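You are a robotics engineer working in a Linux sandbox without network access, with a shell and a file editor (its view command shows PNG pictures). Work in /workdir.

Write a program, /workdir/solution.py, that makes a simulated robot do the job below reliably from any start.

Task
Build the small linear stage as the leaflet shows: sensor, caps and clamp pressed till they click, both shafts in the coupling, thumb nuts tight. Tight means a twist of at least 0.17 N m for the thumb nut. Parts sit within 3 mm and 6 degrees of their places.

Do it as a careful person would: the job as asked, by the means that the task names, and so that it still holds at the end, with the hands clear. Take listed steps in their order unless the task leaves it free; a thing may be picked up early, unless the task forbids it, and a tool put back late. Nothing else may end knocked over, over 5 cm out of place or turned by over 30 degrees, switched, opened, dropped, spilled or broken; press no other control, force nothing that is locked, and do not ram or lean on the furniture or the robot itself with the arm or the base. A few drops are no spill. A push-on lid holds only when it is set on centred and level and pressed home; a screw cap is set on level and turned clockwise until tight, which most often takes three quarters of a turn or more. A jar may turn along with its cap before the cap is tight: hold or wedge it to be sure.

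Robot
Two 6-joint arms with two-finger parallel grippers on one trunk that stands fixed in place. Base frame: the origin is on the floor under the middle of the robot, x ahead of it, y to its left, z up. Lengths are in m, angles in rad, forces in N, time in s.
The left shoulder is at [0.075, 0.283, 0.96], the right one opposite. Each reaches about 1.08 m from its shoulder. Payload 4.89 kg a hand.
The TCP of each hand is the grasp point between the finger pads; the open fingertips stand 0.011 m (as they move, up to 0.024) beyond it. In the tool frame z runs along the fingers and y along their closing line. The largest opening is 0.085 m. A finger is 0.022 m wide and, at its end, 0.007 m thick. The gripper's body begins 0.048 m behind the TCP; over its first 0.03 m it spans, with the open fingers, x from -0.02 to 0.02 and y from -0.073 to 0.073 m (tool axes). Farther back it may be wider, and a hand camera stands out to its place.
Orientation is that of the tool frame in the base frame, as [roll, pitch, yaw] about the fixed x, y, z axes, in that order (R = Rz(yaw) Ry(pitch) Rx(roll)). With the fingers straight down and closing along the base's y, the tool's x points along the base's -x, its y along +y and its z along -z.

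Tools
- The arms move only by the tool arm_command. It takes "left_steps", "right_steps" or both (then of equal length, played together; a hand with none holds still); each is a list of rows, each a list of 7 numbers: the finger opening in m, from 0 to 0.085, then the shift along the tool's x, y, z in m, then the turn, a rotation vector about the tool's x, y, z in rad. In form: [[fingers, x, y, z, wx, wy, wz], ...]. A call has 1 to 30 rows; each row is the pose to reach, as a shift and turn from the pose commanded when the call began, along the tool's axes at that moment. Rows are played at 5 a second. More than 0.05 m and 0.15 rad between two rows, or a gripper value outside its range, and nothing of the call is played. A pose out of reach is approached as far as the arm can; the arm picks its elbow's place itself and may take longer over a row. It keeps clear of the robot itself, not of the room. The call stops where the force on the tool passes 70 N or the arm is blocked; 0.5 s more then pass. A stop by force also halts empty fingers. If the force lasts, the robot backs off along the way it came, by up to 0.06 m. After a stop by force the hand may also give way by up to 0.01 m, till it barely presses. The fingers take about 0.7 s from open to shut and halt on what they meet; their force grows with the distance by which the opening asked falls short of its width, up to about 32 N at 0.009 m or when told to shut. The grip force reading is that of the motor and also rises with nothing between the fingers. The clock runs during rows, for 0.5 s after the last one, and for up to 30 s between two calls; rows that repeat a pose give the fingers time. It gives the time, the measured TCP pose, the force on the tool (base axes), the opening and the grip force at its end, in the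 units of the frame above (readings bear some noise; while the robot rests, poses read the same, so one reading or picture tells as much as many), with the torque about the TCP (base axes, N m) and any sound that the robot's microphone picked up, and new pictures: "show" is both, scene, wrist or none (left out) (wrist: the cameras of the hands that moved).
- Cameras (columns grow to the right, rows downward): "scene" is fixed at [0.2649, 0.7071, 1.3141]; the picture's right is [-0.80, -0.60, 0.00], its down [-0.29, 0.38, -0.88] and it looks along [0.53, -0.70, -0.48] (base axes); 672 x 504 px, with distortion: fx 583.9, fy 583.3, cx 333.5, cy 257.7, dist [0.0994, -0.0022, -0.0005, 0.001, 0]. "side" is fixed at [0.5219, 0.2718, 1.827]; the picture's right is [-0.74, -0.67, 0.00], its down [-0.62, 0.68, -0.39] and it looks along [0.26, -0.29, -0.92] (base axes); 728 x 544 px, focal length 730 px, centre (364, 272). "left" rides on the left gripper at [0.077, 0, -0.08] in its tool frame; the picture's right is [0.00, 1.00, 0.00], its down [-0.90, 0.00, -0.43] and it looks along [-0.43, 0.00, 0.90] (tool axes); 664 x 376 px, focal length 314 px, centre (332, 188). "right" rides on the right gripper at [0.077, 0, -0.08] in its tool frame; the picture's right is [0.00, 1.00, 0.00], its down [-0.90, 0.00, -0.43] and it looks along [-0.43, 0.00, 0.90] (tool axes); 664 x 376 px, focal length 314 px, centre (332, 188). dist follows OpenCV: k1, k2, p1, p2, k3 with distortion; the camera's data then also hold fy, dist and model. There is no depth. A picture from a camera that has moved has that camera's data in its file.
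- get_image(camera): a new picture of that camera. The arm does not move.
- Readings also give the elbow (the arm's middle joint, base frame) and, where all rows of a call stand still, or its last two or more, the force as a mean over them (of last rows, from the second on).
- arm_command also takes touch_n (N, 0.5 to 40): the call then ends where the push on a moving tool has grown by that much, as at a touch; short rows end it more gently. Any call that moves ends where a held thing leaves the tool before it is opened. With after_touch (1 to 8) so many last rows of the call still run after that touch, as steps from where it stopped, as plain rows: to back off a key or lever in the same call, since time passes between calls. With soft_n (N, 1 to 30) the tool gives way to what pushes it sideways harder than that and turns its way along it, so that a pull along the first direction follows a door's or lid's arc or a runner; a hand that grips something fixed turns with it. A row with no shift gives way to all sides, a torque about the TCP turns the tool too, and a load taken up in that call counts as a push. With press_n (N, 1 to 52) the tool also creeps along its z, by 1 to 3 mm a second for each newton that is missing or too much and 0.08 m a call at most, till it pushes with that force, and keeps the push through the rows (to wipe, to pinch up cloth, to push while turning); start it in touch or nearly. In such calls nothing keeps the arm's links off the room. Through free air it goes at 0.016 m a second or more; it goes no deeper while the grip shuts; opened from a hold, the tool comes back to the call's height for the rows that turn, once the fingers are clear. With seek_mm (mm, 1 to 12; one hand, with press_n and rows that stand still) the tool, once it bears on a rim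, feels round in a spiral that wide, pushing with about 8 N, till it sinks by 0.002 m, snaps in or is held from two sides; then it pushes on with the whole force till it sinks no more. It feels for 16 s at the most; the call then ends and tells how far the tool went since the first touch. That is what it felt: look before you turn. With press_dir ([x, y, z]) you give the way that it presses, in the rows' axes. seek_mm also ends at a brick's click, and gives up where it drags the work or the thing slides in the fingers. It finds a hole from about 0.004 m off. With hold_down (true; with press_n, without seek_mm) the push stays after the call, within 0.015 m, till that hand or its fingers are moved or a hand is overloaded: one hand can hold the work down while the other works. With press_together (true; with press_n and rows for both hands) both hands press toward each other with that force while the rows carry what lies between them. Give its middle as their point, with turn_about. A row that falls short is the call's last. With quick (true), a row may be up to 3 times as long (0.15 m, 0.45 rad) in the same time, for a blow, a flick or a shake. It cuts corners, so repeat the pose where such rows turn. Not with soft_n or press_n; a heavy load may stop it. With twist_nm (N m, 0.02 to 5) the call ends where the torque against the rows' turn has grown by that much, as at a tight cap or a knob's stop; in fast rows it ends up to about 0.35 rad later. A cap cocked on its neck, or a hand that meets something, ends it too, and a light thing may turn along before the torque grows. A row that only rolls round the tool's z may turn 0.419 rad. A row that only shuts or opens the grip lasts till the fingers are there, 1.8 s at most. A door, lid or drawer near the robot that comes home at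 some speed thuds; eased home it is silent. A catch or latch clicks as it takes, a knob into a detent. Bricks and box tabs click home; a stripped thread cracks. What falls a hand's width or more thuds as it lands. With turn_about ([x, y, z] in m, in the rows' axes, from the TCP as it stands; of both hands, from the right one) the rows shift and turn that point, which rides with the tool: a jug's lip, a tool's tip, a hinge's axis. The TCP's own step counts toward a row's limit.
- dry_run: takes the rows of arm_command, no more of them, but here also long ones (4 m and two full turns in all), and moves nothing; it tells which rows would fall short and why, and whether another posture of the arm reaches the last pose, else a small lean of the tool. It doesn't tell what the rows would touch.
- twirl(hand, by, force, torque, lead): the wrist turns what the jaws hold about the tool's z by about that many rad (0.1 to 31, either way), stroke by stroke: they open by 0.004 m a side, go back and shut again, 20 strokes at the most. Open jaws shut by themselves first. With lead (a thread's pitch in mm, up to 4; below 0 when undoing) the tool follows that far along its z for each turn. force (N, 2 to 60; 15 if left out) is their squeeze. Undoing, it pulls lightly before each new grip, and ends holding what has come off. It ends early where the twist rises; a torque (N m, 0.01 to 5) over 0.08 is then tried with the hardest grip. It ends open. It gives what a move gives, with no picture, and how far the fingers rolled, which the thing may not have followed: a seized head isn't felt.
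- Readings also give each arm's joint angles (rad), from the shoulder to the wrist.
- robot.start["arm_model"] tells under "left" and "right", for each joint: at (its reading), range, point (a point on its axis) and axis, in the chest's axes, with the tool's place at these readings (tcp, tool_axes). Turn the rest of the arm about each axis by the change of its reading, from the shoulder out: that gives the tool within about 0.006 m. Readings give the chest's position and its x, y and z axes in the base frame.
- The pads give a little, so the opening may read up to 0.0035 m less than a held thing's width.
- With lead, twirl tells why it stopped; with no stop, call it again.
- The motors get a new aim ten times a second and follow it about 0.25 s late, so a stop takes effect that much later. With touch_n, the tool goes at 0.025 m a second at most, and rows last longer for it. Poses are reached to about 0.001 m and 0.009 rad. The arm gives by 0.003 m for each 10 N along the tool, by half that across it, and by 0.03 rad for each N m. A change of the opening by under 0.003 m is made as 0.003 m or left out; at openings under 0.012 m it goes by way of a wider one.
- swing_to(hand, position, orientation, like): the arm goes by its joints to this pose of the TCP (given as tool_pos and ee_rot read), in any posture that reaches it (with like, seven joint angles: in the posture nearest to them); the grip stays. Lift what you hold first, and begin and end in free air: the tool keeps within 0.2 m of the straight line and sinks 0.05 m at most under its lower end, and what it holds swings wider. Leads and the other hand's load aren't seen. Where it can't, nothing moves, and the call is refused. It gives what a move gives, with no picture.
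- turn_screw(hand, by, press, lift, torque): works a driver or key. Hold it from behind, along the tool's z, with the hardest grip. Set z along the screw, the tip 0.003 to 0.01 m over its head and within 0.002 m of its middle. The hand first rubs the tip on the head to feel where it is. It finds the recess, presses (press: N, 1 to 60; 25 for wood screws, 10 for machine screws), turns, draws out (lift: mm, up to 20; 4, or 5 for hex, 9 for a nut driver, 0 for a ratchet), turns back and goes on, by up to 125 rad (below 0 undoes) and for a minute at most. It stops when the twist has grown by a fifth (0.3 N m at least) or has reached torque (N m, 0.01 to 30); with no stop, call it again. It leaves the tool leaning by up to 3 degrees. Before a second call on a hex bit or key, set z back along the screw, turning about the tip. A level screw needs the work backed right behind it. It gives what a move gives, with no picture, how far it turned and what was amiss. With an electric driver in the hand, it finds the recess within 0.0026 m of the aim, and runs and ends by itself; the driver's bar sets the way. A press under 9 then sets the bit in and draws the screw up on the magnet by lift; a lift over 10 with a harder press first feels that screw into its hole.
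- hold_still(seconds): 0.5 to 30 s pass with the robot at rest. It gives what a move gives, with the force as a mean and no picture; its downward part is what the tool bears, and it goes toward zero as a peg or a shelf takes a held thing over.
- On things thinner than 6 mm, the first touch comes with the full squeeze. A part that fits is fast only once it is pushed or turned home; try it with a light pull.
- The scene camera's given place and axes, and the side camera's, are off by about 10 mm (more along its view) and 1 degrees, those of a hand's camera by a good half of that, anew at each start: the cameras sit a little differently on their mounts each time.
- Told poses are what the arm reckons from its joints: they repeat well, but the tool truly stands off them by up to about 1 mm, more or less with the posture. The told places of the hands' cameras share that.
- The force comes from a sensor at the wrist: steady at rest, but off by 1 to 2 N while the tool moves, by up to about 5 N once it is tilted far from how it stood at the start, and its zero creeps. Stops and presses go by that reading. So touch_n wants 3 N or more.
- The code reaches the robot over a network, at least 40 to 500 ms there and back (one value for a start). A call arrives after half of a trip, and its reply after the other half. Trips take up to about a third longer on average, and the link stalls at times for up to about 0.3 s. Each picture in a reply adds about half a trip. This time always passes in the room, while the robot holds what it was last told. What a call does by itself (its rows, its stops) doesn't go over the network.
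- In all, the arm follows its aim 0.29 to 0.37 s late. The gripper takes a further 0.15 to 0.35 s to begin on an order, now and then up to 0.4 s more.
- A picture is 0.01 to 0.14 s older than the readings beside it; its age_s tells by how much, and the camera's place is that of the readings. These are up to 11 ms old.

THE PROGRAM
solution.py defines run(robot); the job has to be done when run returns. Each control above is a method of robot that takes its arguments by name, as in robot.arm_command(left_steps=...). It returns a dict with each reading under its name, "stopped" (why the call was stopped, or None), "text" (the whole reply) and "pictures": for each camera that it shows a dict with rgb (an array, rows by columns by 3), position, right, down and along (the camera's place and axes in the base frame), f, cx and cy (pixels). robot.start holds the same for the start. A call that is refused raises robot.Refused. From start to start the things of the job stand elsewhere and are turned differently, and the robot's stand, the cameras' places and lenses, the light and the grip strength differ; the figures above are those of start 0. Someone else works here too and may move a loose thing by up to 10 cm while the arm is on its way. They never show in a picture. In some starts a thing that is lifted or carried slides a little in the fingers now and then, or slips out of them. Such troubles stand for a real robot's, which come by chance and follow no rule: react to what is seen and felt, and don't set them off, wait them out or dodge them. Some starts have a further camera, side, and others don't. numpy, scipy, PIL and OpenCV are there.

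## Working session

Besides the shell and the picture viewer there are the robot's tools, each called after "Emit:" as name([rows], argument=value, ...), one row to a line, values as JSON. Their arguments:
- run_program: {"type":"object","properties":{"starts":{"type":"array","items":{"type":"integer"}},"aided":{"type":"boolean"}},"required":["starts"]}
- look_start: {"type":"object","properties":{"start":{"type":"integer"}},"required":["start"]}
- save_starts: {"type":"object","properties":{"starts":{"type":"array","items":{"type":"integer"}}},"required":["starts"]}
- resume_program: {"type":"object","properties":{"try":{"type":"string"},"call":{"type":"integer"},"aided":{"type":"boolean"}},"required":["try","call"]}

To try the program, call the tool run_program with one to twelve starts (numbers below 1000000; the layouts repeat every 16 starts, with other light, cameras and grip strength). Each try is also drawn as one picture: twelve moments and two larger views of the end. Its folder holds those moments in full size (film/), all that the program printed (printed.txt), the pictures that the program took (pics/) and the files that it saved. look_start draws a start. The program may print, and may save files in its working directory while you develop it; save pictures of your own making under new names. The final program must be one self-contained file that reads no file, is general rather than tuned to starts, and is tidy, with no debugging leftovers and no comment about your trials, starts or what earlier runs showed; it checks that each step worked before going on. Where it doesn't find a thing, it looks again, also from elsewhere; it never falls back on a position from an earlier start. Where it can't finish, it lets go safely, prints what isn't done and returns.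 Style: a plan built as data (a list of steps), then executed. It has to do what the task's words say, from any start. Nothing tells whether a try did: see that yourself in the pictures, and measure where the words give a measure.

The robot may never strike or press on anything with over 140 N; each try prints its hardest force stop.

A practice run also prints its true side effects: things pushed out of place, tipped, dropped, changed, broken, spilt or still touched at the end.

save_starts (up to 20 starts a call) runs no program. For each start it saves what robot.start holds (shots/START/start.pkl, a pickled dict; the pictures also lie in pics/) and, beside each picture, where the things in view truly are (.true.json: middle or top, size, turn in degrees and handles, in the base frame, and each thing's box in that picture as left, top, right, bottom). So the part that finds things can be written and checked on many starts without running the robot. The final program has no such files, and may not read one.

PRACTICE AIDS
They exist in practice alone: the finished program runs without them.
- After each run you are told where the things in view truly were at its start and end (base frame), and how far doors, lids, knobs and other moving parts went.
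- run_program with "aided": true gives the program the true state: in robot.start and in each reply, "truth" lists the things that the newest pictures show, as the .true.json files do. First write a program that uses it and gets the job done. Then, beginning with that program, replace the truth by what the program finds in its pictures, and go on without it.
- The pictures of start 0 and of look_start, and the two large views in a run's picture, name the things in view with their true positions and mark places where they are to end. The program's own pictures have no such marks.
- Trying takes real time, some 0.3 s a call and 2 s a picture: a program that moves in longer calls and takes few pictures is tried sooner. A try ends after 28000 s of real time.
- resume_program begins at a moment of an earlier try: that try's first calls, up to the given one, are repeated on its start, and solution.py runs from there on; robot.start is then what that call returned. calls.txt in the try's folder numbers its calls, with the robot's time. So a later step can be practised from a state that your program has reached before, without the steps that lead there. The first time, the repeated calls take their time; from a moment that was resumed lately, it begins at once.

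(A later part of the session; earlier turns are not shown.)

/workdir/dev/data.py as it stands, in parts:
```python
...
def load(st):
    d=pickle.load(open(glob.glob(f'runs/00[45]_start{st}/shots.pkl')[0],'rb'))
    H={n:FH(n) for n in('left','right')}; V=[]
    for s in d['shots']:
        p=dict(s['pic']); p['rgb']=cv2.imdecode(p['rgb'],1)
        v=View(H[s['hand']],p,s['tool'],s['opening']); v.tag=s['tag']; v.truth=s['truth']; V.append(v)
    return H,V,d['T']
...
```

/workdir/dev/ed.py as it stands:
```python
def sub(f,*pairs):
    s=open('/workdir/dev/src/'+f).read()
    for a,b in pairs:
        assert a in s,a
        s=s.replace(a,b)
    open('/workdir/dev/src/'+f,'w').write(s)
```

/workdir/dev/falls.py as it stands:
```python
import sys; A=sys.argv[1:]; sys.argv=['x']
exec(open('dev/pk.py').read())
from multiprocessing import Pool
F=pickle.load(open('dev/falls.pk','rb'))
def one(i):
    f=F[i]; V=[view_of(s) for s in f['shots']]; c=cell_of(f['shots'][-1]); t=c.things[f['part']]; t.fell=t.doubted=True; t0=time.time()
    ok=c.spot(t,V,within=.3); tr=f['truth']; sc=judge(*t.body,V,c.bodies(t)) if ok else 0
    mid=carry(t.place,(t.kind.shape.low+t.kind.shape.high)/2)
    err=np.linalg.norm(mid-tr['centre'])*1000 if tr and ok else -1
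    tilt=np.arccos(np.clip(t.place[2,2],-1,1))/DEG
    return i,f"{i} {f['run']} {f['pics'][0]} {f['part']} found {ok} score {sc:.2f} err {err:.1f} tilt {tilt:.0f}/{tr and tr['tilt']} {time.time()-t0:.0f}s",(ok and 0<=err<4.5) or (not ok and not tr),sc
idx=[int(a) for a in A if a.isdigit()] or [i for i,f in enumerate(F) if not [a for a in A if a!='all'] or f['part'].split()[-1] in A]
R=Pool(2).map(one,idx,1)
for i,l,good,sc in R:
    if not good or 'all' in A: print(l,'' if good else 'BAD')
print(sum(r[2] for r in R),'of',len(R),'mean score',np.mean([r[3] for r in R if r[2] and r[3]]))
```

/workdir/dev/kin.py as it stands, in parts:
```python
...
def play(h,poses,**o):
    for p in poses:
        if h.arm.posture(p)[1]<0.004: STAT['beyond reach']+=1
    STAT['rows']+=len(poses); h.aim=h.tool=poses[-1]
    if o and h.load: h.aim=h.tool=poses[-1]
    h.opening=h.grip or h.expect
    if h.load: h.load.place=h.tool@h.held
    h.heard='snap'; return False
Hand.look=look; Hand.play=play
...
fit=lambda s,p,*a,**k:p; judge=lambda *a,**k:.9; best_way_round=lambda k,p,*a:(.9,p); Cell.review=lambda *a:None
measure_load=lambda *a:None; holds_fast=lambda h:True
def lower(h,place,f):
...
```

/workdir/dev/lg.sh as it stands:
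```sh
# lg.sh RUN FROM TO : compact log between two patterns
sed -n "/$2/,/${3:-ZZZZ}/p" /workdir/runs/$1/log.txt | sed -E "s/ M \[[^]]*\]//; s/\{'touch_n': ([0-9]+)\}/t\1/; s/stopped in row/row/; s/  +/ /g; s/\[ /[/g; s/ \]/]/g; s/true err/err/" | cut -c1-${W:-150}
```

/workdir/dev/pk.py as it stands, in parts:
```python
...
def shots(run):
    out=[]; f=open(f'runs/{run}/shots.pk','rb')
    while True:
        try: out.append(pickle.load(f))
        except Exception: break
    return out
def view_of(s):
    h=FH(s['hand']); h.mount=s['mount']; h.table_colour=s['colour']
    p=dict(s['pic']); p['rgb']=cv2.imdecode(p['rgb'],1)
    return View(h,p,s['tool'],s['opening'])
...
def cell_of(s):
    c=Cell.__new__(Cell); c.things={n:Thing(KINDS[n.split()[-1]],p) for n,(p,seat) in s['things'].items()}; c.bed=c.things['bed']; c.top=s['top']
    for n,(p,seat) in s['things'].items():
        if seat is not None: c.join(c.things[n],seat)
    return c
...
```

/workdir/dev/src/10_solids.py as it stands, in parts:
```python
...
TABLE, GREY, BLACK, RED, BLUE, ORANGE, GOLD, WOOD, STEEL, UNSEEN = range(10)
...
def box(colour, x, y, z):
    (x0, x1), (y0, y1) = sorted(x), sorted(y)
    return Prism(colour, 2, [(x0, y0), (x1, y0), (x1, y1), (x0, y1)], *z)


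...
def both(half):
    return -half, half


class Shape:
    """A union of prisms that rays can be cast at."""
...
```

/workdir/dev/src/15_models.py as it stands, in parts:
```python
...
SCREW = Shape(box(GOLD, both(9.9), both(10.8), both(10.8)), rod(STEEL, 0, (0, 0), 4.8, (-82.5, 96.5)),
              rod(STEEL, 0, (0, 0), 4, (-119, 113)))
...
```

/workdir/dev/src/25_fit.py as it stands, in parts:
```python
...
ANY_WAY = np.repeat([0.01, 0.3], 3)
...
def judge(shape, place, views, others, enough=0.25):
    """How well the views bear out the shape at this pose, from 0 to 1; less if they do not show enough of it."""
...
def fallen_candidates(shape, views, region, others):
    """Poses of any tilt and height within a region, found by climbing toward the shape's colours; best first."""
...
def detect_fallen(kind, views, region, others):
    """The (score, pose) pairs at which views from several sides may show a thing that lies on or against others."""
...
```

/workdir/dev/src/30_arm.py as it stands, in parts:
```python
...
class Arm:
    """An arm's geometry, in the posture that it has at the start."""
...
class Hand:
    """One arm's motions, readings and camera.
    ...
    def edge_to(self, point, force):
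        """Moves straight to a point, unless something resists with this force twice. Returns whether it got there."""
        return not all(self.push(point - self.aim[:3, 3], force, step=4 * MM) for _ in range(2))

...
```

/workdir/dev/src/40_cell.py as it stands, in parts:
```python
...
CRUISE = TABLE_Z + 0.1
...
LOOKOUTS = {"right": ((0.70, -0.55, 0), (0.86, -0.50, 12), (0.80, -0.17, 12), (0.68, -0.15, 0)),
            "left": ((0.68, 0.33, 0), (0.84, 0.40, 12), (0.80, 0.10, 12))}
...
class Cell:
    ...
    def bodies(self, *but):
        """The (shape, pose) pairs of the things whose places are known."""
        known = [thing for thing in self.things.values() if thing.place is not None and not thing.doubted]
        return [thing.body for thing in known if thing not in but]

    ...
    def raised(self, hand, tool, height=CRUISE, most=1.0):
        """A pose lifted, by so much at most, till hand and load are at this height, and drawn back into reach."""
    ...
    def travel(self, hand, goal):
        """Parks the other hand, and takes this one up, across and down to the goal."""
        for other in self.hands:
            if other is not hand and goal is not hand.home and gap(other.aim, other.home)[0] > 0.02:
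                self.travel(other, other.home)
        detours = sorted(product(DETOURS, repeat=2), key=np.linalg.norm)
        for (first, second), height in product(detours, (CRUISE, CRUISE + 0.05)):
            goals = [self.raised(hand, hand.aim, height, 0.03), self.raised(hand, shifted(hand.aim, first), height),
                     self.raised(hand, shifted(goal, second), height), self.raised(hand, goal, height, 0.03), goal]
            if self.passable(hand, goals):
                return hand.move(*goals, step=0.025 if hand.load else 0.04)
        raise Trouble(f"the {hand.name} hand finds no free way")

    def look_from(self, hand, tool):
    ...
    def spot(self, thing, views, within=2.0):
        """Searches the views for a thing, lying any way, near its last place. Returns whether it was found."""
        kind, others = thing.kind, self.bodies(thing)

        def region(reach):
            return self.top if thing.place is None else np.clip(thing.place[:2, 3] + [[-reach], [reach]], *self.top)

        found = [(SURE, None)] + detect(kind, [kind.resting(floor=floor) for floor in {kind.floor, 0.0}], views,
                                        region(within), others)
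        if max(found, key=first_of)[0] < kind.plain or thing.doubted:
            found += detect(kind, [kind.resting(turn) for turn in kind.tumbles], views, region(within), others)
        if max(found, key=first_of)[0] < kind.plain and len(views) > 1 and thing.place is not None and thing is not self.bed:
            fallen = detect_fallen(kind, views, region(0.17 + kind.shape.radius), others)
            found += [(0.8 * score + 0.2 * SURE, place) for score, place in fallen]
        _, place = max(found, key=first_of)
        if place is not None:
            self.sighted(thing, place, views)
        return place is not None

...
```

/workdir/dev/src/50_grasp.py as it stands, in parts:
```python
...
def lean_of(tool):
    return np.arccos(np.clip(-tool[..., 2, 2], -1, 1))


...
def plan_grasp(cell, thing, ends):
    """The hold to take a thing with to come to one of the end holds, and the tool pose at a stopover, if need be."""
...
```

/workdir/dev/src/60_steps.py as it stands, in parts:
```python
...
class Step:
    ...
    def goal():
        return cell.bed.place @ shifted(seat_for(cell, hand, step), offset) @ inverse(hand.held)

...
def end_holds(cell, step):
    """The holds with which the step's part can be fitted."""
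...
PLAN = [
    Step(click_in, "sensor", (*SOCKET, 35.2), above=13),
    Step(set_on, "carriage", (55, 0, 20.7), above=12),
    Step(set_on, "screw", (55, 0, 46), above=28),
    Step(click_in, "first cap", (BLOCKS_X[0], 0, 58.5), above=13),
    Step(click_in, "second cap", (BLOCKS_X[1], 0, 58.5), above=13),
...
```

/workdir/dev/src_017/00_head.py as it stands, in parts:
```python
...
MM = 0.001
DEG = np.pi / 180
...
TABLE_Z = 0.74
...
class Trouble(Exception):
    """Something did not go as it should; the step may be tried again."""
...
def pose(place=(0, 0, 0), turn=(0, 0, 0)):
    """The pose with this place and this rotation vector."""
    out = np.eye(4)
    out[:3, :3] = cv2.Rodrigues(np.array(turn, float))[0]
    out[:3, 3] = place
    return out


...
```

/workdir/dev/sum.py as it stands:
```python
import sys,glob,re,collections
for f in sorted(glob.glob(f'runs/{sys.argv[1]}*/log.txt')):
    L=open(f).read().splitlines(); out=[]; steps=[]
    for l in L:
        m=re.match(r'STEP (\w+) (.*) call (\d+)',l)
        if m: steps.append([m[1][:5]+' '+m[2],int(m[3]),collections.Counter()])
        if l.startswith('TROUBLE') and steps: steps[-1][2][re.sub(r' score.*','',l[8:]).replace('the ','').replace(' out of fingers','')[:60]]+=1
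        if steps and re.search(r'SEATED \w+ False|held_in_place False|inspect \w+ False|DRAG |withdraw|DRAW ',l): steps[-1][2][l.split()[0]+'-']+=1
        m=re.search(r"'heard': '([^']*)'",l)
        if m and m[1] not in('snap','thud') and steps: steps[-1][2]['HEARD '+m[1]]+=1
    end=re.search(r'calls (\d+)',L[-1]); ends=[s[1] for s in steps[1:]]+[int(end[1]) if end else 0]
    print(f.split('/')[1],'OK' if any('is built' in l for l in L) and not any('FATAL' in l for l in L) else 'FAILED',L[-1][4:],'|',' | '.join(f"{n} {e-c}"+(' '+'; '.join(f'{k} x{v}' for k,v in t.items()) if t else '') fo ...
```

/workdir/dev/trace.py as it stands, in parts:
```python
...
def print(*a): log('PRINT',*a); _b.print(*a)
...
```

```bash
cd /workdir && sed -i "s/    h.heard='snap'; return False/    if h.load: h.load.sound='snap'\n    return False/" dev/kin.py && cat >> dev/pk.py <<'E'
def with_hands(c,s,st):
    start=pickle.load(open(f'shots/{st%16}/start.pkl','rb')); c.hands=[]; c.misses=[]
    for n,d in zip(LOOKOUTS,s['hands']):
        h=Hand.__new__(Hand); h.name=n; h.arm=Arm(start['arm_model'][n],np.array(start['chest position'])); h.__dict__.update(d); h.load=None; c.hands.append(h)
    return c
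E
cat > dev/t1.py <<'E'
import sys; sys.argv=['x']
exec(open('dev/pk.py').read())
S=shots('018_start81'); c=with_hands(cell_of(S[33]),S[33],81); t=c.things['screw']
h,stop=plan_grasp(c,t,end_holds(c,PLAN[2])); print(h.grasp.width,h.grasp.tool[:3,3],lean_of(h.tool)/DEG,stop[:3,3])
V=[view_of(S[i]) for i in (22,23,24)]; o=c.bodies(t); p=fit(SCREW,t.place,V,o,ANY_WAY); print('true score',judge(SCREW,p,V,o))
t0=cell_of(S[22]).things['screw'].place; reg=np.clip(t0[:2,3]+[[-.29],[.29]],*c.top)
C=fallen_candidates(SCREW,V,reg,o)
for q in C[:200:20]: print((q[:3,3]-p[:3,3])*1000,q[:3,0]@p[:3,0])
for s,q in detect_fallen(t.kind,V,reg,o): print(s,(q[:3,3]-p[:3,3])*1000,q[:3,0]@p[:3,0])
E
OMP_NUM_THREADS=1 python3 dev/t1.py
```

```text
0.022 [-0.    0.    0.02] 14.286235060317905 [0.7  0.02 0.77]
true score 0.5306717512829758
[-132.43  -82.83  182.76] 0.20028572341735484
[-188.13 -113.99   16.72] -0.9532434475112173
[-219.5  -113.3   -16.53] -0.9753171020514706
[-220.47   13.05   -0.38] 0.9973238456058287
[-249.73 -133.42    0.02] -0.9495262706013009
[-186.71   -2.     19.49] 0.9845669323123729
[-301.31  -52.76   -4.66] -0.1992133833233319
[-253.74  -79.61    9.31] -0.7340703375633353
[-200.96   49.63    8.03] 0.976381898003355
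[-153.91  -96.26   58.66] -0.9559474477710016
0.24588293567351915 [-200.9    34.67  -16.39] 0.9740181284309118
0.22011852316802188 [-195.94   28.84   -9.9 ] -0.9729272164411431
0.19883935698473953 [-201.31   15.64  -16.79] 0.9478457166844809
```

```bash
cd /workdir && cat > dev/e1.py <<'E'
import sys; sys.path.insert(0,'dev')
from ed import sub
sub('40_cell.py',('''            fallen = detect_fallen(kind, views, region(0.17 + kind.shape.radius), others)
''','''            ground = Shape(box(TABLE, *np.transpose(self.top) / MM, (-20, -1)), box(GREY, both(2000), both(2000), (-30, -20)))
            fallen = detect_fallen(kind, views, region(0.17 + kind.shape.radius), [*others, (ground, pose(TABLE_Z * Z))])
'''))
E
python3 dev/e1.py; time OMP_NUM_THREADS=1 python3 dev/falls.py | cut -c1-100
```

```text
0 014_start41 45 screw found False score 0.00 err -1.0 tilt 0/45 7s BAD
14 015_start52 49 coupling found False score 0.00 err -1.0 tilt 180/90 4s BAD
39 017_start63 92 plate found False score 0.00 err -1.0 tilt 113/180 7s BAD
71 017_start77 118 second nut found True score 0.84 err -1.0 tilt 180/None 1s BAD
98 018_start85 90 second cap found True score 0.56 err 1055.3 tilt 51/180 6s BAD
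109 018_start90 42 sensor found False score 0.00 err -1.0 tilt 7/90 6s BAD
111 018_start90 143 coupling found False score 0.00 err -1.0 tilt 15/0 4s BAD
115 018_start93 52 sensor found False score 0.00 err -1.0 tilt 2/90 5s BAD
116 of 124 mean score 0.8009398412903934
real	5m3.424s
user	9m33.733s
sys	0m12.668s
```

```bash
cd /workdir && W=170 sh dev/lg.sh 018_start93 'pic 46' | tail -n +2 | grep -v 'spot nut' | uniq | head -40; grep -h 'TROUBLE' runs/01[4-8]*/log.txt | sed -E 's/ score.*//; s/(sensor|carriage|screw|cap|coupling|motor|clamp|plate|nut|first |second |left |right )//g' | cut -c1-70 | sort | uniq -c | sort -rn
```

```text
 grasp right w 0.014 cost 0.3 lean 30 roll 113 spare 14 stop [860. -39.9 766.4] 60
 # 148 r t6 F [-0.7, -0.7, 0.2] w 0.0263 None {'stops so far': '1, the hardest at 72 N'}
 # 150 r t7 F [-0.4, -0.5, -1.1] w 0.0141 None {'stops so far': '1, the hardest at 72 N'}
 load pic 48 score 0.8 d [-0.1 -0.1 -0.1] [0. 0.3 0.] w 0.0141 | err [0. -1. 1.1] tilt 0 on bed [-201. 101. 32.]
 # 156 r t4 F [-1.3, -1.7, 0.0] w 0.0141 row 10 touch {'stops so far': '1, the hardest at 72 N'}
 at [-199. 99.2 -0.4][-0.9 -2. 90.6]
 inspect sensor True [859.7 -19.6 755.][-0. 0. -0.4] pic 49 | err [-0.3 -0.6 -0.] tilt 0 on bed [-201. 101. 3.]
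 grasp right w 0.014 cost 0.0 lean 0 roll 72 spare 30 stop False
 # 165 r t6 F [0.4, -0.3, 0.1] w 0.0259 None {'stops so far': '1, the hardest at 72 N'}
 # 167 r t7 F [0.3, -0.2, -1.0] w 0.0141 None {'stops so far': '1, the hardest at 72 N'}
 # 168 r {} F [-0.2, 0.1, -0.1] w 0.0259 None {'heard': 'thud', 'stops so far': '1, the hardest at 72 N'}
INJECT drop sensor [118.2 -28.5 109.4][0.2 -0. -0.1]
 # 169 r {} F [0.5, 0.3, -0.3] w 0.0 None {'heard': 'thud', 'stops so far': '1, the hardest at 72 N'}
TROUBLE the sensor slipped out of the fingers score 0.76 pic 50 call 169
 inspect bed True [758.7 -218.2 749.6][1.5 2.7 -90.3] pic 51 | err [-0.3 1.8 -2.4] tilt 4
 spot sensor False [730. -340. 754.9][1.2 2.1 -90.7] pics [52, 53, 54] | err [183. -28. 747.9] tilt 90 on bed [92. -212. -745.]
 inspect sensor False [730. -340. 754.9][1.2 2.1 -90.7] pic 54 | err [183. -28. 747.9] tilt 90 on bed [92. -212. -745.]
 spot sensor True [663.5 -214.4 845.5][-141.3 107.2 -25.] pics [55, 56, 57, 58] | err [116.5 97.6 838.5] tilt 90 on bed [92. -212. -745.]
 spot sensor False [663.5 -214.4 845.5][-141.3 107.2 -25.] pics [59, 60, 61] | err [116.5 97.6 838.5] tilt 90 on bed [92. -212. -745.]
 inspect sensor False [663.5 -214.4 845.5][-141.3 107.2 -25.] pic 61 | err [116.5 97.6 838.5] tilt 90 on bed [92. -212. -745.]
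 spot sensor True [701.6 -29.2 765.7][102.4 -103.2 45.9] pics [62, 63, 64] | err [154.6 282.8 758.7] tilt 90 on bed [92. -212. -745.]
 spot sensor True [750.5 159.3 840.8][-140.1 107.6 -1.7] pics [65, 66, 67] | err [203.5 471.3 833.8] tilt 90 on bed [92. -212. -745.]
 spot sensor True [838.9 274. 757.7][-21. 118.9 101.9] pics [68, 69, 70] | err [291.9 586. 750.7] tilt 90 on bed [92. -212. -745.]
 inspect sensor True [838.7 273. 757.7][-20.3 118.7 101.5] pic 71 | err [291.7 585. 750.7] tilt 90 on bed [92. -212. -745.]
 grasp left w 0.014 cost 1.34 lean 21 roll -90 spare 225 stop [821.1 102.2 771.6] 7
 # 218 l t6 F [0.6, 1.1, -0.7] w 0.0296 None {'stops so far': '1, the hardest at 72 N'}
 withdraw [20.8 -12. 0.5]
 # 220 l t7 F [-0.1, 1.1, -0.4] w 0.02 None {'stops so far': '1, the hardest at 72 N'}
 # 221 l t7 F [0.2, 0.4, -1.2] w 0.02 None {'stops so far': '1, the hardest at 72 N'}
 load pic 73 score 0.32 d [13.2 1.2 -14.5] [0.1 -27.7 0.2] w 0.02 | err [262.6 419.5 783.3] tilt 90 on bed [92. -212. -745.]
 # 225 l t4 F [-0.1, -0.7, 11.3] w 0.0 row 2 touch {'stops so far': '1, the hardest at 72 N'}
TROUBLE the sensor slipped out of the fingers score 0.32 pic 73 call 225
TROUBLE the left hand finds no free way score 0.32 pic 73 call 225
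TROUBLE FATAL the left hand finds no free way
STEP set_on carriage call 225 t 630.3 cpu 175
TROUBLE the left hand finds no free way score 0.32 pic 73 call 225
TROUBLE FATAL the left hand finds no free way
PRINT Stopped: the left hand finds no free way. Not done: carriage (set_on), screw (set_on), first cap (click_in), second cap (click_in), coupling (slide_on), motor (slid
TROUBLE the left hand finds no free way score 0.32 pic 73 call 226
END cpu 180 calls 226 pics 74
    169 TROUBLE the  slipped out of the fingers
     28 TROUBLE no hand gets at the 
     26 TROUBLE the  is nowhere to be seen
     15 TROUBLE the hand finds no free way
     14 TROUBLE the  does not get tight
     13 TROUBLE the fingers did not close on the  as they should
     10 TROUBLE the bed is nowhere to be seen
     10 TROUBLE the  is stuck
      9 TROUBLE the  does not go into its place
      8 TROUBLE the bed is no longer where it was
      5 TROUBLE the  is no longer where it was
      4 TROUBLE there is no room to lay down the 
      3 TROUBLE the  does not stay in line
      3 TROUBLE FATAL the  is nowhere to be seen
      2 TROUBLE the hand cannot bring the  to its place as it holds it
      2 TROUBLE the arm was stopped: stopped in row 3 (hand): the held thing t
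      2 TROUBLE the  could not be taken the way
      2 TROUBLE FATAL the hand finds no free way
      2 TROUBLE FATAL no hand gets at the 
      1 TROUBLE the arm was stopped: stopped in row 4 (hand): the force on the
      1 TROUBLE the  does not click this way up
      1 TROUBLE FATAL the fingers did not close on the  as they should
      1 TROUBLE FATAL the bed is nowhere to be seen
      1 TROUBLE FATAL the  does not go into its place
```

```bash
cd /workdir && cat > dev/e1.py <<'E'
import sys; sys.path.insert(0,'dev')
from ed import sub
sub('40_cell.py',('''        raise Trouble(f"the {hand.name} hand finds no free way")
''','''        hand.grip = hand.grip and hand.opening
        hand.edge_to(self.raised(hand, hand.aim, CRUISE + 0.1, 0.05)[:3, 3], 8)
        raise Trouble(f"the {hand.name} hand finds no free way")
'''),('''takes this one up, across and down to the goal."""''','''takes this one up, across and down to the goal; failing that, it feels its way up."""'''))
E
python3 dev/e1.py; OMP_NUM_THREADS=1 python3 dev/kin.py 0 3 0 q | cut -c1-200; sh dev/mk.sh
```

```text
Traceback (most recent call last):
  File "/workdir/dev/kin.py", line 63, in <module>
    try: s.action(c,s)
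         ~~~~~~~~^^^^^
  File "dev/src/60_steps.py", line 202, in click_in
    for hand, place in approaches(cell, step):
                       ~~~~~~~~~~^^^^^^^^^^^^
  File "dev/src/60_steps.py", line 175, in approaches
    hand = fetch(cell, thing, end_holds(cell, step))
  File "dev/src/50_grasp.py", line 251, in fetch
    cell.find(thing)
    ~~~~~~~~~^^^^^^^
  File "dev/src/40_cell.py", line 199, in find
    if thing.place is None or not self.inspect(thing):
                                  ~~~~~~~~~~~~^^^^^^^
  File "dev/src/40_cell.py", line 189, in inspect
    self.sighted(thing, place, views)
    ~~~~~~~~~~~~^^^^^^^^^^^^^^^^^^^^^
  File "dev/src/40_cell.py", line 131, in sighted
    thing.place = max((place, place @ DOWN), key=merit) if thing.kind.two_faced else place
                  ~~~^^^^^^^^^^^^^^^^^^^^^^^^^^^^^^^^^^
  File "dev/src/40_cell.py", line 129, in merit
    return kept + thing.fell * edges_borne_out(thing.kind.shape, way, views, self.bodies(thing))
                               ~~~~~~~~~~~~~~~^^^^^^^^^^^^^^^^^^^^^^^^^^^^^^^^^^^^^^^^^^^^^^^^^^
  File "dev/src/25_fit.py", line 91, in edges_borne_out
    found = (edge.sharpness(place) for edge in outlines(views, shape, place, others))
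                                               ~~~~~~~~^^^^^^^^^^^^^^^^^^^^^^^^^^^^^
  File "dev/src/25_fit.py", line 56, in outlines
    return [outline for outline in found if len(outline.points) > 5]
                                   ^^^^^
  File "dev/src/25_fit.py", line 55, in <genexpr>
    found = (Outline(view, shape, place, [view.fingers, *others]) for view in views)
                                          ^^^^^^^^^^^^
AttributeError: 'V' object has no attribute 'fingers'
```

Emit:
run_program(starts=[100,101,102,103,104,105,106,107,108,109,110,111], aided=true)

```text
start 100: the program ran to its end; ended at 1269 s after 387 calls; force stops 0; side effects: none; picture: runs/019_start100/film.png
truly, at the start (base frame, m): stage bed middle [0.813, -0.058, 0.778], turned -88.0 degrees; small carriage middle [0.661, -0.487, 0.767], turned -63.0 degrees; lead screw middle [0.677, 0.03, 0.751], turned -112.0 degrees; shaft coupling middle [0.94, 0.22, 0.757], turned -175.0 degrees; stepper motor middle [0.717, 0.206, 0.761], turned 176.0 degrees; stage plate middle [0.925, 0.316, 0.761], turned -93.0 degrees; limit sensor middle [0.729, -0.215, 0.755], turned 80.0 degrees; bearing cap middle [0.938, -0.236, 0.748], turned 65.0 degrees; bearing cap middle [1.093, -0.406, 0.748], turned 90.0 degrees; motor clamp middle [0.94, 0.063, 0.748], turned 55.0 degrees; thumb nut middle [0.956, -0.309, 0.749], turned 14.0 degrees; thumb nut middle [0.686, -0.191, 0.749], turned -164.0 degrees; parts rest middle [0.922, 0.271, 0.748], turned -93.0 degrees
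truly, at the end (base frame, m): stage bed middle [0.813, -0.058, 0.778], turned -88.0 degrees; small carriage middle [0.815, -0.114, 0.787], turned -87.0 degrees; lead screw middle [0.815, -0.111, 0.786], turned -88.0 degrees; shaft coupling middle [0.811, 0.005, 0.785], turned -178.0 degrees; stepper motor middle [0.81, 0.05, 0.786], turned -88.0 degrees; stage plate middle [0.815, -0.115, 0.803], turned -87.0 degrees; limit sensor middle [0.791, -0.18, 0.775], turned 92.0 degrees; bearing cap middle [0.819, -0.217, 0.799], turned 92.0 degrees; bearing cap middle [0.812, -0.021, 0.799], turned -89.0 degrees; motor clamp middle [0.809, 0.053, 0.815], turned 92.0 degrees; thumb nut middle [0.836, -0.131, 0.817], turned 119.0 degrees; thumb nut middle [0.795, -0.097, 0.817], turned -75.0 degrees
The linear stage is built.

start 101: the program ran to its end; ended at 1171 s after 394 calls; force stops 0; side effects: none; picture: runs/019_start101/film.png
truly, at the start (base frame, m): stage bed middle [0.831, 0.038, 0.778], turned 92.0 degrees; small carriage middle [0.748, -0.401, 0.767], turned 156.0 degrees; lead screw middle [0.721, -0.055, 0.751], turned -102.0 degrees; shaft coupling middle [0.916, 0.287, 0.757], turned -178.0 degrees; stepper motor middle [0.754, 0.293, 0.761], turned 100.0 degrees; stage plate middle [0.905, 0.384, 0.761], turned -96.0 degrees; limit sensor middle [0.842, -0.265, 0.755], turned -178.0 degrees; bearing cap middle [0.92, -0.219, 0.748], turned 144.0 degrees; bearing cap middle [0.949, -0.152, 0.748], turned 176.0 degrees; motor clamp middle [0.948, 0.127, 0.748], turned -95.0 degrees; thumb nut middle [0.981, -0.363, 0.749], turned -175.0 degrees; thumb nut middle [0.928, -0.289, 0.749], turned 68.0 degrees; parts rest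 middle [0.901, 0.339, 0.748], turned -96.0 degrees
truly, at the end (base frame, m): stage bed middle [0.831, 0.038, 0.778], turned 92.0 degrees; small carriage middle [0.829, 0.093, 0.787], turned -87.0 degrees; lead screw middle [0.829, 0.09, 0.786], turned 92.0 degrees; shaft coupling middle [0.833, -0.027, 0.785], turned -178.0 degrees; stepper motor middle [0.835, -0.071, 0.786], turned 92.0 degrees; stage plate middle [0.83, 0.093, 0.803], turned 93.0 degrees; limit sensor middle [0.854, 0.16, 0.775], turned -88.0 degrees; bearing cap middle [0.826, 0.197, 0.799], turned 92.0 degrees; bearing cap middle [0.832, 0.001, 0.799], turned 92.0 degrees; motor clamp middle [0.835, -0.073, 0.815], turned -88.0 degrees; thumb nut middle [0.808, 0.11, 0.817], turned -55.0 degrees; thumb nut middle [0.85, 0.076, 0.817], turned -170.0 degrees
The linear stage is built.

start 102: the program ran to its end; ended at 947 s after 292 calls; force stops 0; side effects: none; picture: runs/019_start102/film.png
truly, at the start (base frame, m): stage bed middle [0.813, -0.046, 0.778], turned -83.0 degrees; small carriage middle [0.749, -0.348, 0.767], turned 78.0 degrees; lead screw middle [0.725, -0.042, 0.751], turned -90.0 degrees; shaft coupling middle [0.998, 0.232, 0.757], turned -170.0 degrees; stepper motor middle [0.736, 0.26, 0.761], turned -169.0 degrees; stage plate middle [0.975, 0.326, 0.761], turned -88.0 degrees; limit sensor middle [0.748, -0.277, 0.755], turned -179.0 degrees; bearing cap middle [0.834, -0.292, 0.748], turned -92.0 degrees; bearing cap middle [0.874, -0.46, 0.748], turned 100.0 degrees; motor clamp middle [0.665, 0.032, 0.748], turned 19.0 degrees; thumb nut middle [0.673, -0.083, 0.749], turned -39.0 degrees; thumb nut middle [0.747, -0.433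, 0.749], turned -49.0 degrees; parts rest middle [0.977, 0.281, 0.748], turned -88.0 degrees
truly, at the end (base frame, m): stage bed middle [0.813, -0.046, 0.778], turned -83.0 degrees; small carriage middle [0.82, -0.102, 0.787], turned 98.0 degrees; lead screw middle [0.819, -0.098, 0.786], turned -83.0 degrees; shaft coupling middle [0.805, 0.018, 0.785], turned -174.0 degrees; stepper motor middle [0.8, 0.061, 0.786], turned -83.0 degrees; stage plate middle [0.819, -0.102, 0.803], turned 98.0 degrees; limit sensor middle [0.801, -0.17, 0.775], turned -83.0 degrees; bearing cap middle [0.832, -0.204, 0.799], turned -83.0 degrees; bearing cap middle [0.808, -0.009, 0.799], turned 97.0 degrees; motor clamp middle [0.8, 0.064, 0.815], turned 97.0 degrees; thumb nut middle [0.797, -0.087, 0.817], turned 48.0 degrees; thumb nut middle [0.842, -0.117, 0.817], turned 57.0 degrees
The linear stage is built.

start 103: the program ran to its end; ended at 1071 s after 313 calls; force stops 0; side effects: none; picture: runs/019_start103/film.png
truly, at the start (base frame, m): stage bed middle [0.831, -0.168, 0.778], turned -89.0 degrees; small carriage middle [0.75, -0.442, 0.767], turned 172.0 degrees; lead screw middle [0.69, -0.184, 0.751], turned -96.0 degrees; shaft coupling middle [0.935, 0.09, 0.757], turned 174.0 degrees; stepper motor middle [0.7, 0.001, 0.761], turned -163.0 degrees; stage plate middle [0.939, 0.187, 0.761], turned -104.0 degrees; limit sensor middle [0.936, -0.173, 0.755], turned -157.0 degrees; bearing cap middle [0.84, -0.411, 0.748], turned -60.0 degrees; bearing cap middle [0.866, -0.692, 0.748], turned -111.0 degrees; motor clamp middle [0.738, 0.12, 0.748], turned -2.0 degrees; thumb nut middle [0.909, -0.403, 0.749], turned 156.0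 degrees; thumb nut middle [0.876, -0.634, 0.749], turned -90.0 degrees; parts rest middle [0.928, 0.143, 0.748], turned -104.0 degrees
truly, at the end (base frame, m): stage bed middle [0.832, -0.168, 0.778], turned -89.0 degrees; small carriage middle [0.833, -0.224, 0.787], turned -88.0 degrees; lead screw middle [0.833, -0.221, 0.786], turned -89.0 degrees; shaft coupling middle [0.831, -0.103, 0.785], turned -179.0 degrees; stepper motor middle [0.83, -0.06, 0.786], turned -88.0 degrees; stage plate middle [0.833, -0.224, 0.803], turned -88.0 degrees; limit sensor middle [0.808, -0.289, 0.775], turned -89.0 degrees; bearing cap middle [0.831, -0.131, 0.799], turned -89.0 degrees; bearing cap middle [0.836, -0.327, 0.799], turned -89.0 degrees; motor clamp middle [0.829, -0.057, 0.815], turned -89.0 degrees; thumb nut middle [0.854, -0.241, 0.817], turned -111.0 degrees; thumb nut middle [0.813, -0.206, 0.817], turned 27.0 degrees
The linear stage is built.

start 104: the program ran to its end; ended at 1030 s after 318 calls; force stops 0; side effects: none; picture: runs/019_start104/film.png
truly, at the start (base frame, m): stage bed middle [0.848, 0.003, 0.778], turned -87.0 degrees; small carriage middle [0.746, 0.021, 0.767], turned 174.0 degrees; lead screw middle [0.943, 0.1, 0.751], turned -97.0 degrees; shaft coupling middle [0.944, 0.311, 0.757], turned 159.0 degrees; stepper motor middle [0.785, 0.328, 0.761], turned -90.0 degrees; stage plate middle [0.972, 0.404, 0.761], turned -119.0 degrees; limit sensor middle [0.709, -0.223, 0.755], turned -17.0 degrees; bearing cap middle [0.924, -0.239, 0.748], turned -128.0 degrees; bearing cap middle [0.769, -0.329, 0.748], turned 113.0 degrees; motor clamp middle [0.736, 0.127, 0.748], turned 173.0 degrees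; thumb nut middle [0.855, -0.269, 0.749], turned -80.0 degrees; thumb nut middle [0.92, -0.406, 0.749], turned 179.0 degrees
truly, at the end (base frame, m): stage bed middle [0.848, 0.003, 0.778], turned -87.0 degrees; small carriage middle [0.852, -0.053, 0.787], turned 94.0 degrees; lead screw middle [0.852, -0.05, 0.786], turned -87.0 degrees; shaft coupling middle [0.845, 0.067, 0.785], turned 4.0 degrees; stepper motor middle [0.842, 0.111, 0.786], turned -86.0 degrees; stage plate middle [0.851, -0.053, 0.803], turned -86.0 degrees; limit sensor middle [0.829, -0.12, 0.775], turned -86.0 degrees; bearing cap middle [0.858, -0.156, 0.799], turned -86.0 degrees; bearing cap middle [0.846, 0.04, 0.799], turned 93.0 degrees; motor clamp middle [0.842, 0.114, 0.815], turned -87.0 degrees; thumb nut middle [0.873, -0.07, 0.817], turned 25.0 degrees; thumb nut middle [0.83, -0.037, 0.817], turned -59.0 degrees
The linear stage is built.

start 105: the program ran to its end; ended at 1036 s after 296 calls; force stops 0; side effects: none; picture: runs/019_start105/film.png
truly, at the start (base frame, m): stage bed middle [0.874, -0.179, 0.778], turned -91.0 degrees; small carriage middle [0.932, -0.639, 0.767], turned 76.0 degrees; lead screw middle [0.737, -0.134, 0.751], turned 94.0 degrees; shaft coupling middle [0.938, 0.128, 0.757], turned -173.0 degrees; stepper motor middle [0.738, 0.15, 0.761], turned 104.0 degrees; stage plate middle [0.92, 0.223, 0.761], turned -91.0 degrees; limit sensor middle [0.889, -0.565, 0.755], turned 56.0 degrees; bearing cap middle [0.642, -0.103, 0.748], turned -9.0 degrees; bearing cap middle [0.955, -0.445, 0.748], turned -68.0 degrees; motor clamp middle [0.918, 0.05, 0.748], turned 85.0 degrees; thumb nut middle [0.694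, -0.31, 0.749], turned 70.0 degrees; thumb nut middle [0.687, -0.415, 0.749], turned -88.0 degrees
truly, at the end (base frame, m): stage bed middle [0.874, -0.179, 0.778], turned -91.0 degrees; small carriage middle [0.873, -0.235, 0.787], turned 89.0 degrees; lead screw middle [0.873, -0.232, 0.786], turned -91.0 degrees; shaft coupling middle [0.876, -0.115, 0.785], turned 179.0 degrees; stepper motor middle [0.877, -0.07, 0.786], turned -92.0 degrees; stage plate middle [0.872, -0.234, 0.803], turned 89.0 degrees; limit sensor middle [0.844, -0.299, 0.775], turned 89.0 degrees; bearing cap middle [0.871, -0.338, 0.799], turned -91.0 degrees; bearing cap middle [0.875, -0.142, 0.799], turned -91.0 degrees; motor clamp middle [0.877, -0.068, 0.815], turned 89.0 degrees; thumb nut middle [0.893, -0.253, 0.817], turned 148.0 degrees; thumb nut middle [0.853, -0.216, 0.817], turned 6.0 degrees
The linear stage is built.

start 106: the program ran to its end; ended at 1047 s after 322 calls; force stops 0; side effects: none; picture: runs/019_start106/film.png
truly, at the start (base frame, m): stage bed middle [0.885, -0.2, 0.778], turned -90.0 degrees; small carriage middle [0.767, -0.455, 0.767], turned 62.0 degrees; lead screw middle [0.75, -0.258, 0.751], turned -80.0 degrees; shaft coupling middle [0.85, 0.106, 0.757], turned 162.0 degrees; stepper motor middle [0.782, -0.059, 0.761], turned -65.0 degrees; stage plate middle [0.873, 0.2, 0.761], turned -116.0 degrees; limit sensor middle [0.979, -0.458, 0.755], turned 162.0 degrees; bearing cap middle [0.922, -0.493, 0.748], turned -68.0 degrees; bearing cap middle [0.97, -0.302, 0.748], turned -52.0 degrees; motor clamp middle [0.991, 0.13, 0.748], turned -11.0 degrees; thumb nut middle [0.812, -0.342, 0.749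], turned 175.0 degrees; thumb nut middle [0.869, -0.639, 0.749], turned 8.0 degrees; parts rest middle [0.853, 0.16, 0.748], turned -116.0 degrees
truly, at the end (base frame, m): stage bed middle [0.885, -0.2, 0.778], turned -90.0 degrees; small carriage middle [0.885, -0.255, 0.787], turned 91.0 degrees; lead screw middle [0.885, -0.251, 0.786], turned -90.0 degrees; shaft coupling middle [0.885, -0.135, 0.785], turned 179.0 degrees; stepper motor middle [0.885, -0.092, 0.786], turned -90.0 degrees; stage plate middle [0.885, -0.255, 0.803], turned -89.0 degrees; limit sensor middle [0.859, -0.321, 0.775], turned 90.0 degrees; bearing cap middle [0.885, -0.163, 0.799], turned -90.0 degrees; bearing cap middle [0.886, -0.359, 0.799], turned -90.0 degrees; motor clamp middle [0.885, -0.089, 0.815], turned -90.0 degrees; thumb nut middle [0.865, -0.237, 0.817], turned -98.0 degrees; thumb nut middle [0.906, -0.272, 0.817], turned 124.0 degrees
The linear stage is built.

start 107: the program ran to its end; ended at 1055 s after 393 calls; force stops 0; side effects: none; picture: runs/019_start107/film.png
truly, at the start (base frame, m): stage bed middle [0.846, -0.091, 0.778], turned -90.0 degrees; small carriage middle [0.827, -0.445, 0.767], turned -124.0 degrees; lead screw middle [0.733, -0.117, 0.751], turned 109.0 degrees; shaft coupling middle [0.855, 0.152, 0.757], turned -170.0 degrees; stepper motor middle [0.709, 0.089, 0.761], turned 57.0 degrees; stage plate middle [0.832, 0.246, 0.761], turned -88.0 degrees; limit sensor middle [0.959, -0.21, 0.755], turned -45.0 degrees; bearing cap middle [0.741, -0.269, 0.748], turned 44.0 degrees; bearing cap middle [0.664, -0.461, 0.748], turned 64.0 degrees; motor clamp middle [0.938, 0.169, 0.748], turned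 -169.0 degrees; thumb nut middle [0.924, -0.295, 0.749], turned -145.0 degrees; thumb nut middle [1.07, -0.364, 0.749], turned -98.0 degrees; parts rest middle [0.834, 0.201, 0.748], turned -88.0 degrees
truly, at the end (base frame, m): stage bed middle [0.847, -0.09, 0.778], turned -90.0 degrees; small carriage middle [0.847, -0.145, 0.787], turned -89.0 degrees; lead screw middle [0.847, -0.141, 0.786], turned -90.0 degrees; shaft coupling middle [0.846, -0.026, 0.785], turned 0.0 degrees; stepper motor middle [0.846, 0.018, 0.786], turned -90.0 degrees; stage plate middle [0.846, -0.144, 0.803], turned 91.0 degrees; limit sensor middle [0.82, -0.212, 0.775], turned -89.0 degrees; bearing cap middle [0.848, -0.249, 0.799], turned 90.0 degrees; bearing cap middle [0.846, -0.053, 0.799], turned 90.0 degrees; motor clamp middle [0.846, 0.021, 0.815], turned -89.0 degrees; thumb nut middle [0.867, -0.162, 0.817], turned -38.0 degrees; thumb nut middle [0.826, -0.127, 0.817], turned -24.0 degrees
The linear stage is built.

start 108: the program ran to its end; ended at 983 s after 314 calls; force stops 0; side effects: none; picture: runs/019_start108/film.png
truly, at the start (base frame, m): stage bed middle [0.865, -0.152, 0.778], turned -89.0 degrees; small carriage middle [0.897, -0.443, 0.767], turned -171.0 degrees; lead screw middle [0.762, -0.144, 0.751], turned -106.0 degrees; shaft coupling middle [0.902, 0.242, 0.757], turned 171.0 degrees; stepper motor middle [0.721, 0.235, 0.761], turned -80.0 degrees; stage plate middle [0.911, 0.339, 0.761], turned -107.0 degrees; limit sensor middle [0.665, 0.022, 0.755], turned 175.0 degrees; bearing cap middle [0.951, -0.118, 0.748], turned 102.0 degrees; bearing cap middle [0.74, -0.304, 0.748], turned 33.0 degrees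; motor clamp middle [0.875, 0.108, 0.748], turned -31.0 degrees; thumb nut middle [0.681, -0.285, 0.749], turned -2.0 degrees; thumb nut middle [0.942, -0.513, 0.749], turned 61.0 degrees
truly, at the end (base frame, m): stage bed middle [0.865, -0.152, 0.778], turned -89.0 degrees; small carriage middle [0.867, -0.208, 0.787], turned -88.0 degrees; lead screw middle [0.867, -0.204, 0.786], turned -89.0 degrees; shaft coupling middle [0.864, -0.088, 0.785], turned -179.0 degrees; stepper motor middle [0.863, -0.044, 0.786], turned -89.0 degrees; stage plate middle [0.866, -0.208, 0.803], turned -88.0 degrees; limit sensor middle [0.841, -0.274, 0.775], turned 91.0 degrees; bearing cap middle [0.869, -0.311, 0.799], turned 91.0 degrees; bearing cap middle [0.865, -0.115, 0.799], turned 91.0 degrees; motor clamp middle [0.863, -0.041, 0.815], turned -89.0 degrees; thumb nut middle [0.846, -0.19, 0.817], turned 87.0 degrees; thumb nut middle [0.887, -0.225, 0.817], turned 161.0 degrees
The linear stage is built.

start 109: the program ran to its end; ended at 958 s after 291 calls; force stops 0; side effects: none; picture: runs/019_start109/film.png
truly, at the start (base frame, m): stage bed middle [0.836, -0.019, 0.778], turned -90.0 degrees; small carriage middle [0.885, -0.487, 0.767], turned -26.0 degrees; lead screw middle [0.7, -0.037, 0.751], turned 90.0 degrees; shaft coupling middle [0.835, 0.274, 0.757], turned -175.0 degrees; stepper motor middle [0.711, 0.334, 0.761], turned 95.0 degrees; stage plate middle [0.819, 0.37, 0.761], turned -93.0 degrees; limit sensor middle [0.642, -0.275, 0.755], turned 167.0 degrees; bearing cap middle [0.952, -0.316, 0.748], turned 44.0 degrees; bearing cap middle [0.812, -0.254, 0.748], turned -161.0 degrees; motor clamp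 middle [0.928, 0.058, 0.748], turned -35.0 degrees; thumb nut middle [0.762, -0.139, 0.749], turned 43.0 degrees; thumb nut middle [0.679, -0.234, 0.749], turned -151.0 degrees; parts rest middle [0.817, 0.325, 0.748], turned -93.0 degrees
truly, at the end (base frame, m): stage bed middle [0.836, -0.019, 0.778], turned -90.0 degrees; small carriage middle [0.836, -0.075, 0.787], turned -89.0 degrees; lead screw middle [0.836, -0.072, 0.786], turned -90.0 degrees; shaft coupling middle [0.837, 0.045, 0.785], turned 0.0 degrees; stepper motor middle [0.837, 0.09, 0.786], turned -90.0 degrees; stage plate middle [0.836, -0.075, 0.803], turned -89.0 degrees; limit sensor middle [0.809, -0.14, 0.775], turned 90.0 degrees; bearing cap middle [0.836, 0.018, 0.799], turned 90.0 degrees; bearing cap middle [0.836, -0.178, 0.799], turned -90.0 degrees; motor clamp middle [0.837, 0.092, 0.815], turned -90.0 degrees; thumb nut middle [0.857, -0.093, 0.817], turned 130.0 degrees; thumb nut middle [0.816, -0.057, 0.817], turned -47.0 degrees; parts rest middle [0.817, 0.325, 0.748], turned -93.0 degrees
The linear stage is built.

start 110: the program ran to its end; ended at 982 s after 321 calls; force stops 0; side effects: none; picture: runs/019_start110/film.png
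truly, at the start (base frame, m): stage bed middle [0.806, -0.201, 0.778], turned -85.0 degrees; small carriage middle [0.898, -0.532, 0.767], turned 154.0 degrees; lead screw middle [0.709, -0.241, 0.751], turned -95.0 degrees; shaft coupling middle [1.023, 0.088, 0.757], turned -150.0 degrees; stepper motor middle [0.628, -0.305, 0.761], turned 112.0 degrees; stage plate middle [0.969, 0.168, 0.761], turned -68.0 degrees; limit sensor middle [0.9, -0.348, 0.755], turned 99.0 degrees; bearing cap middle [0.793, -0.533, 0.748], turned 138.0 degrees; bearing cap middle [0.938, -0.39, 0.748], turned -124.0 degrees; motor clamp middle [0.799, 0.201, 0.748], turned -33.0 degrees; thumb nut middle [0.977, -0.492, 0.749], turned 124.0 degrees; thumb nut middle [0.698, -0.436, 0.749], turned 141.0 degrees
truly, at the end (base frame, m): stage bed middle [0.806, -0.201, 0.778], turned -85.0 degrees; small carriage middle [0.811, -0.255, 0.787], turned 96.0 degrees; lead screw middle [0.811, -0.252, 0.786], turned -85.0 degrees; shaft coupling middle [0.8, -0.137, 0.785], turned -174.0 degrees; stepper motor middle [0.796, -0.093, 0.786], turned -85.0 degrees; stage plate middle [0.811, -0.255, 0.803], turned -84.0 degrees; limit sensor middle [0.791, -0.324, 0.775], turned 95.0 degrees; bearing cap middle [0.803, -0.164, 0.799], turned 95.0 degrees; bearing cap middle [0.821, -0.36, 0.799], turned -85.0 degrees; motor clamp middle [0.796, -0.091, 0.815], turned -85.0 degrees; thumb nut middle [0.833, -0.271, 0.817], turned -132.0 degrees; thumb nut middle [0.789, -0.24, 0.817], turned -126.0 degrees
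The linear stage is built.

start 111: the program ran to its end; ended at 1138 s after 322 calls; force stops 0; side effects: none; picture: runs/019_start111/film.png
truly, at the start (base frame, m): stage bed middle [0.865, 0.027, 0.778], turned -119.0 degrees; small carriage middle [0.844, -0.374, 0.767], turned -85.0 degrees; lead screw middle [0.66, -0.114, 0.751], turned 91.0 degrees; shaft coupling middle [0.851, 0.297, 0.757], turned 162.0 degrees; stepper motor middle [0.696, 0.332, 0.761], turned 164.0 degrees; stage plate middle [0.875, 0.391, 0.761], turned -116.0 degrees; limit sensor middle [0.98, -0.31, 0.755], turned -30.0 degrees; bearing cap middle [0.848, -0.473, 0.748], turned 152.0 degrees; bearing cap middle [1.041, -0.413, 0.748], turned 101.0 degrees; motor clamp middle [0.659, 0.126, 0.748], turned -157.0 degrees; thumb nut middle [0.899, -0.235, 0.749], turned 111.0 degrees; thumb nut middle [0.912, -0.329, 0.749], turned -107.0 degrees
truly, at the end (base frame, m): stage bed middle [0.835, 0.027, 0.778], turned -119.0 degrees; small carriage middle [0.808, -0.021, 0.787], turned -119.0 degrees; lead screw middle [0.81, -0.018, 0.786], turned -119.0 degrees; shaft coupling middle [0.866, 0.084, 0.785], turned -29.0 degrees; stepper motor middle [0.888, 0.123, 0.786], turned -119.0 degrees; stage plate middle [0.808, -0.021, 0.803], turned -119.0 degrees; limit sensor middle [0.753, -0.065, 0.775], turned 61.0 degrees; bearing cap middle [0.853, 0.06, 0.799], turned 61.0 degrees; bearing cap middle [0.758, -0.112, 0.799], turned 61.0 degrees; motor clamp middle [0.889, 0.124, 0.815], turned -119.0 degrees; thumb nut middle [0.817, -0.047, 0.817], turned -150.0 degrees; thumb nut middle [0.799, 0.004, 0.817], turned -1.0 degrees
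The linear stage is built.
```

```bash
cd /workdir && sed -i 's/^measure_load=lambda \*a:None;/edges_borne_out=lambda *a:0; measure_load=lambda *a:None;/' dev/kin.py; python3 dev/sum.py 019 | cut -c1-400; cat dev/att2.py | head -20
```

```text
019_start100 OK cpu 143 calls 387 pics 111 | click first cap 93 DRAG- x4; no hand gets at cap x4 | set_o plate 45 plate slipped x1 | start second nut 25 nut is no longer where it was x1
019_start101 OK cpu 103 calls 394 pics 97 | 
019_start102 OK cpu 90 calls 292 pics 78 | 
019_start103 OK cpu 93 calls 313 pics 83 | 
019_start104 OK cpu 97 calls 318 pics 83 | 
019_start105 OK cpu 88 calls 296 pics 79 | 
019_start106 OK cpu 96 calls 322 pics 85 | 
019_start107 OK cpu 107 calls 393 pics 101 | click sensor 100
019_start108 OK cpu 99 calls 314 pics 85 | set_o plate 50 plate slipped x1
019_start109 OK cpu 93 calls 291 pics 79 | 
019_start110 OK cpu 89 calls 321 pics 84 | 
019_start111 OK cpu 98 calls 322 pics 85 | slide motor 32 DRAW- x1
# att2.py 'step name' RUN... : where each attempt came to rest
import sys,glob,re
for f in sorted(sum([glob.glob(f'runs/{a}*/log.txt') for a in sys.argv[2:]],[])):
    for s in open(f).read().split('STEP ')[1:]:
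        if not re.search(sys.argv[1],s.split(' call')[0]): continue
        s=s[s.rfind('   grasp '):]; g=re.match(r'   grasp (\w)\w+ w (\S+) cost \S+ lean (\d+) roll (\S+)',s)
        if not g: continue
        out=[]
        for a in s.split("'touch_n': 4}")[1:]:
            at=re.findall(r'at \[([^]]*)\]\[([^]]*)\]',a)
            if at: out.append('('+','.join(at[0][0].split())+'>'+at[-1][0].split()[2]+')')
        if len(out)>1: print(f.split('/')[1][1:].replace('_start',':'),*g.groups(),*out)
```

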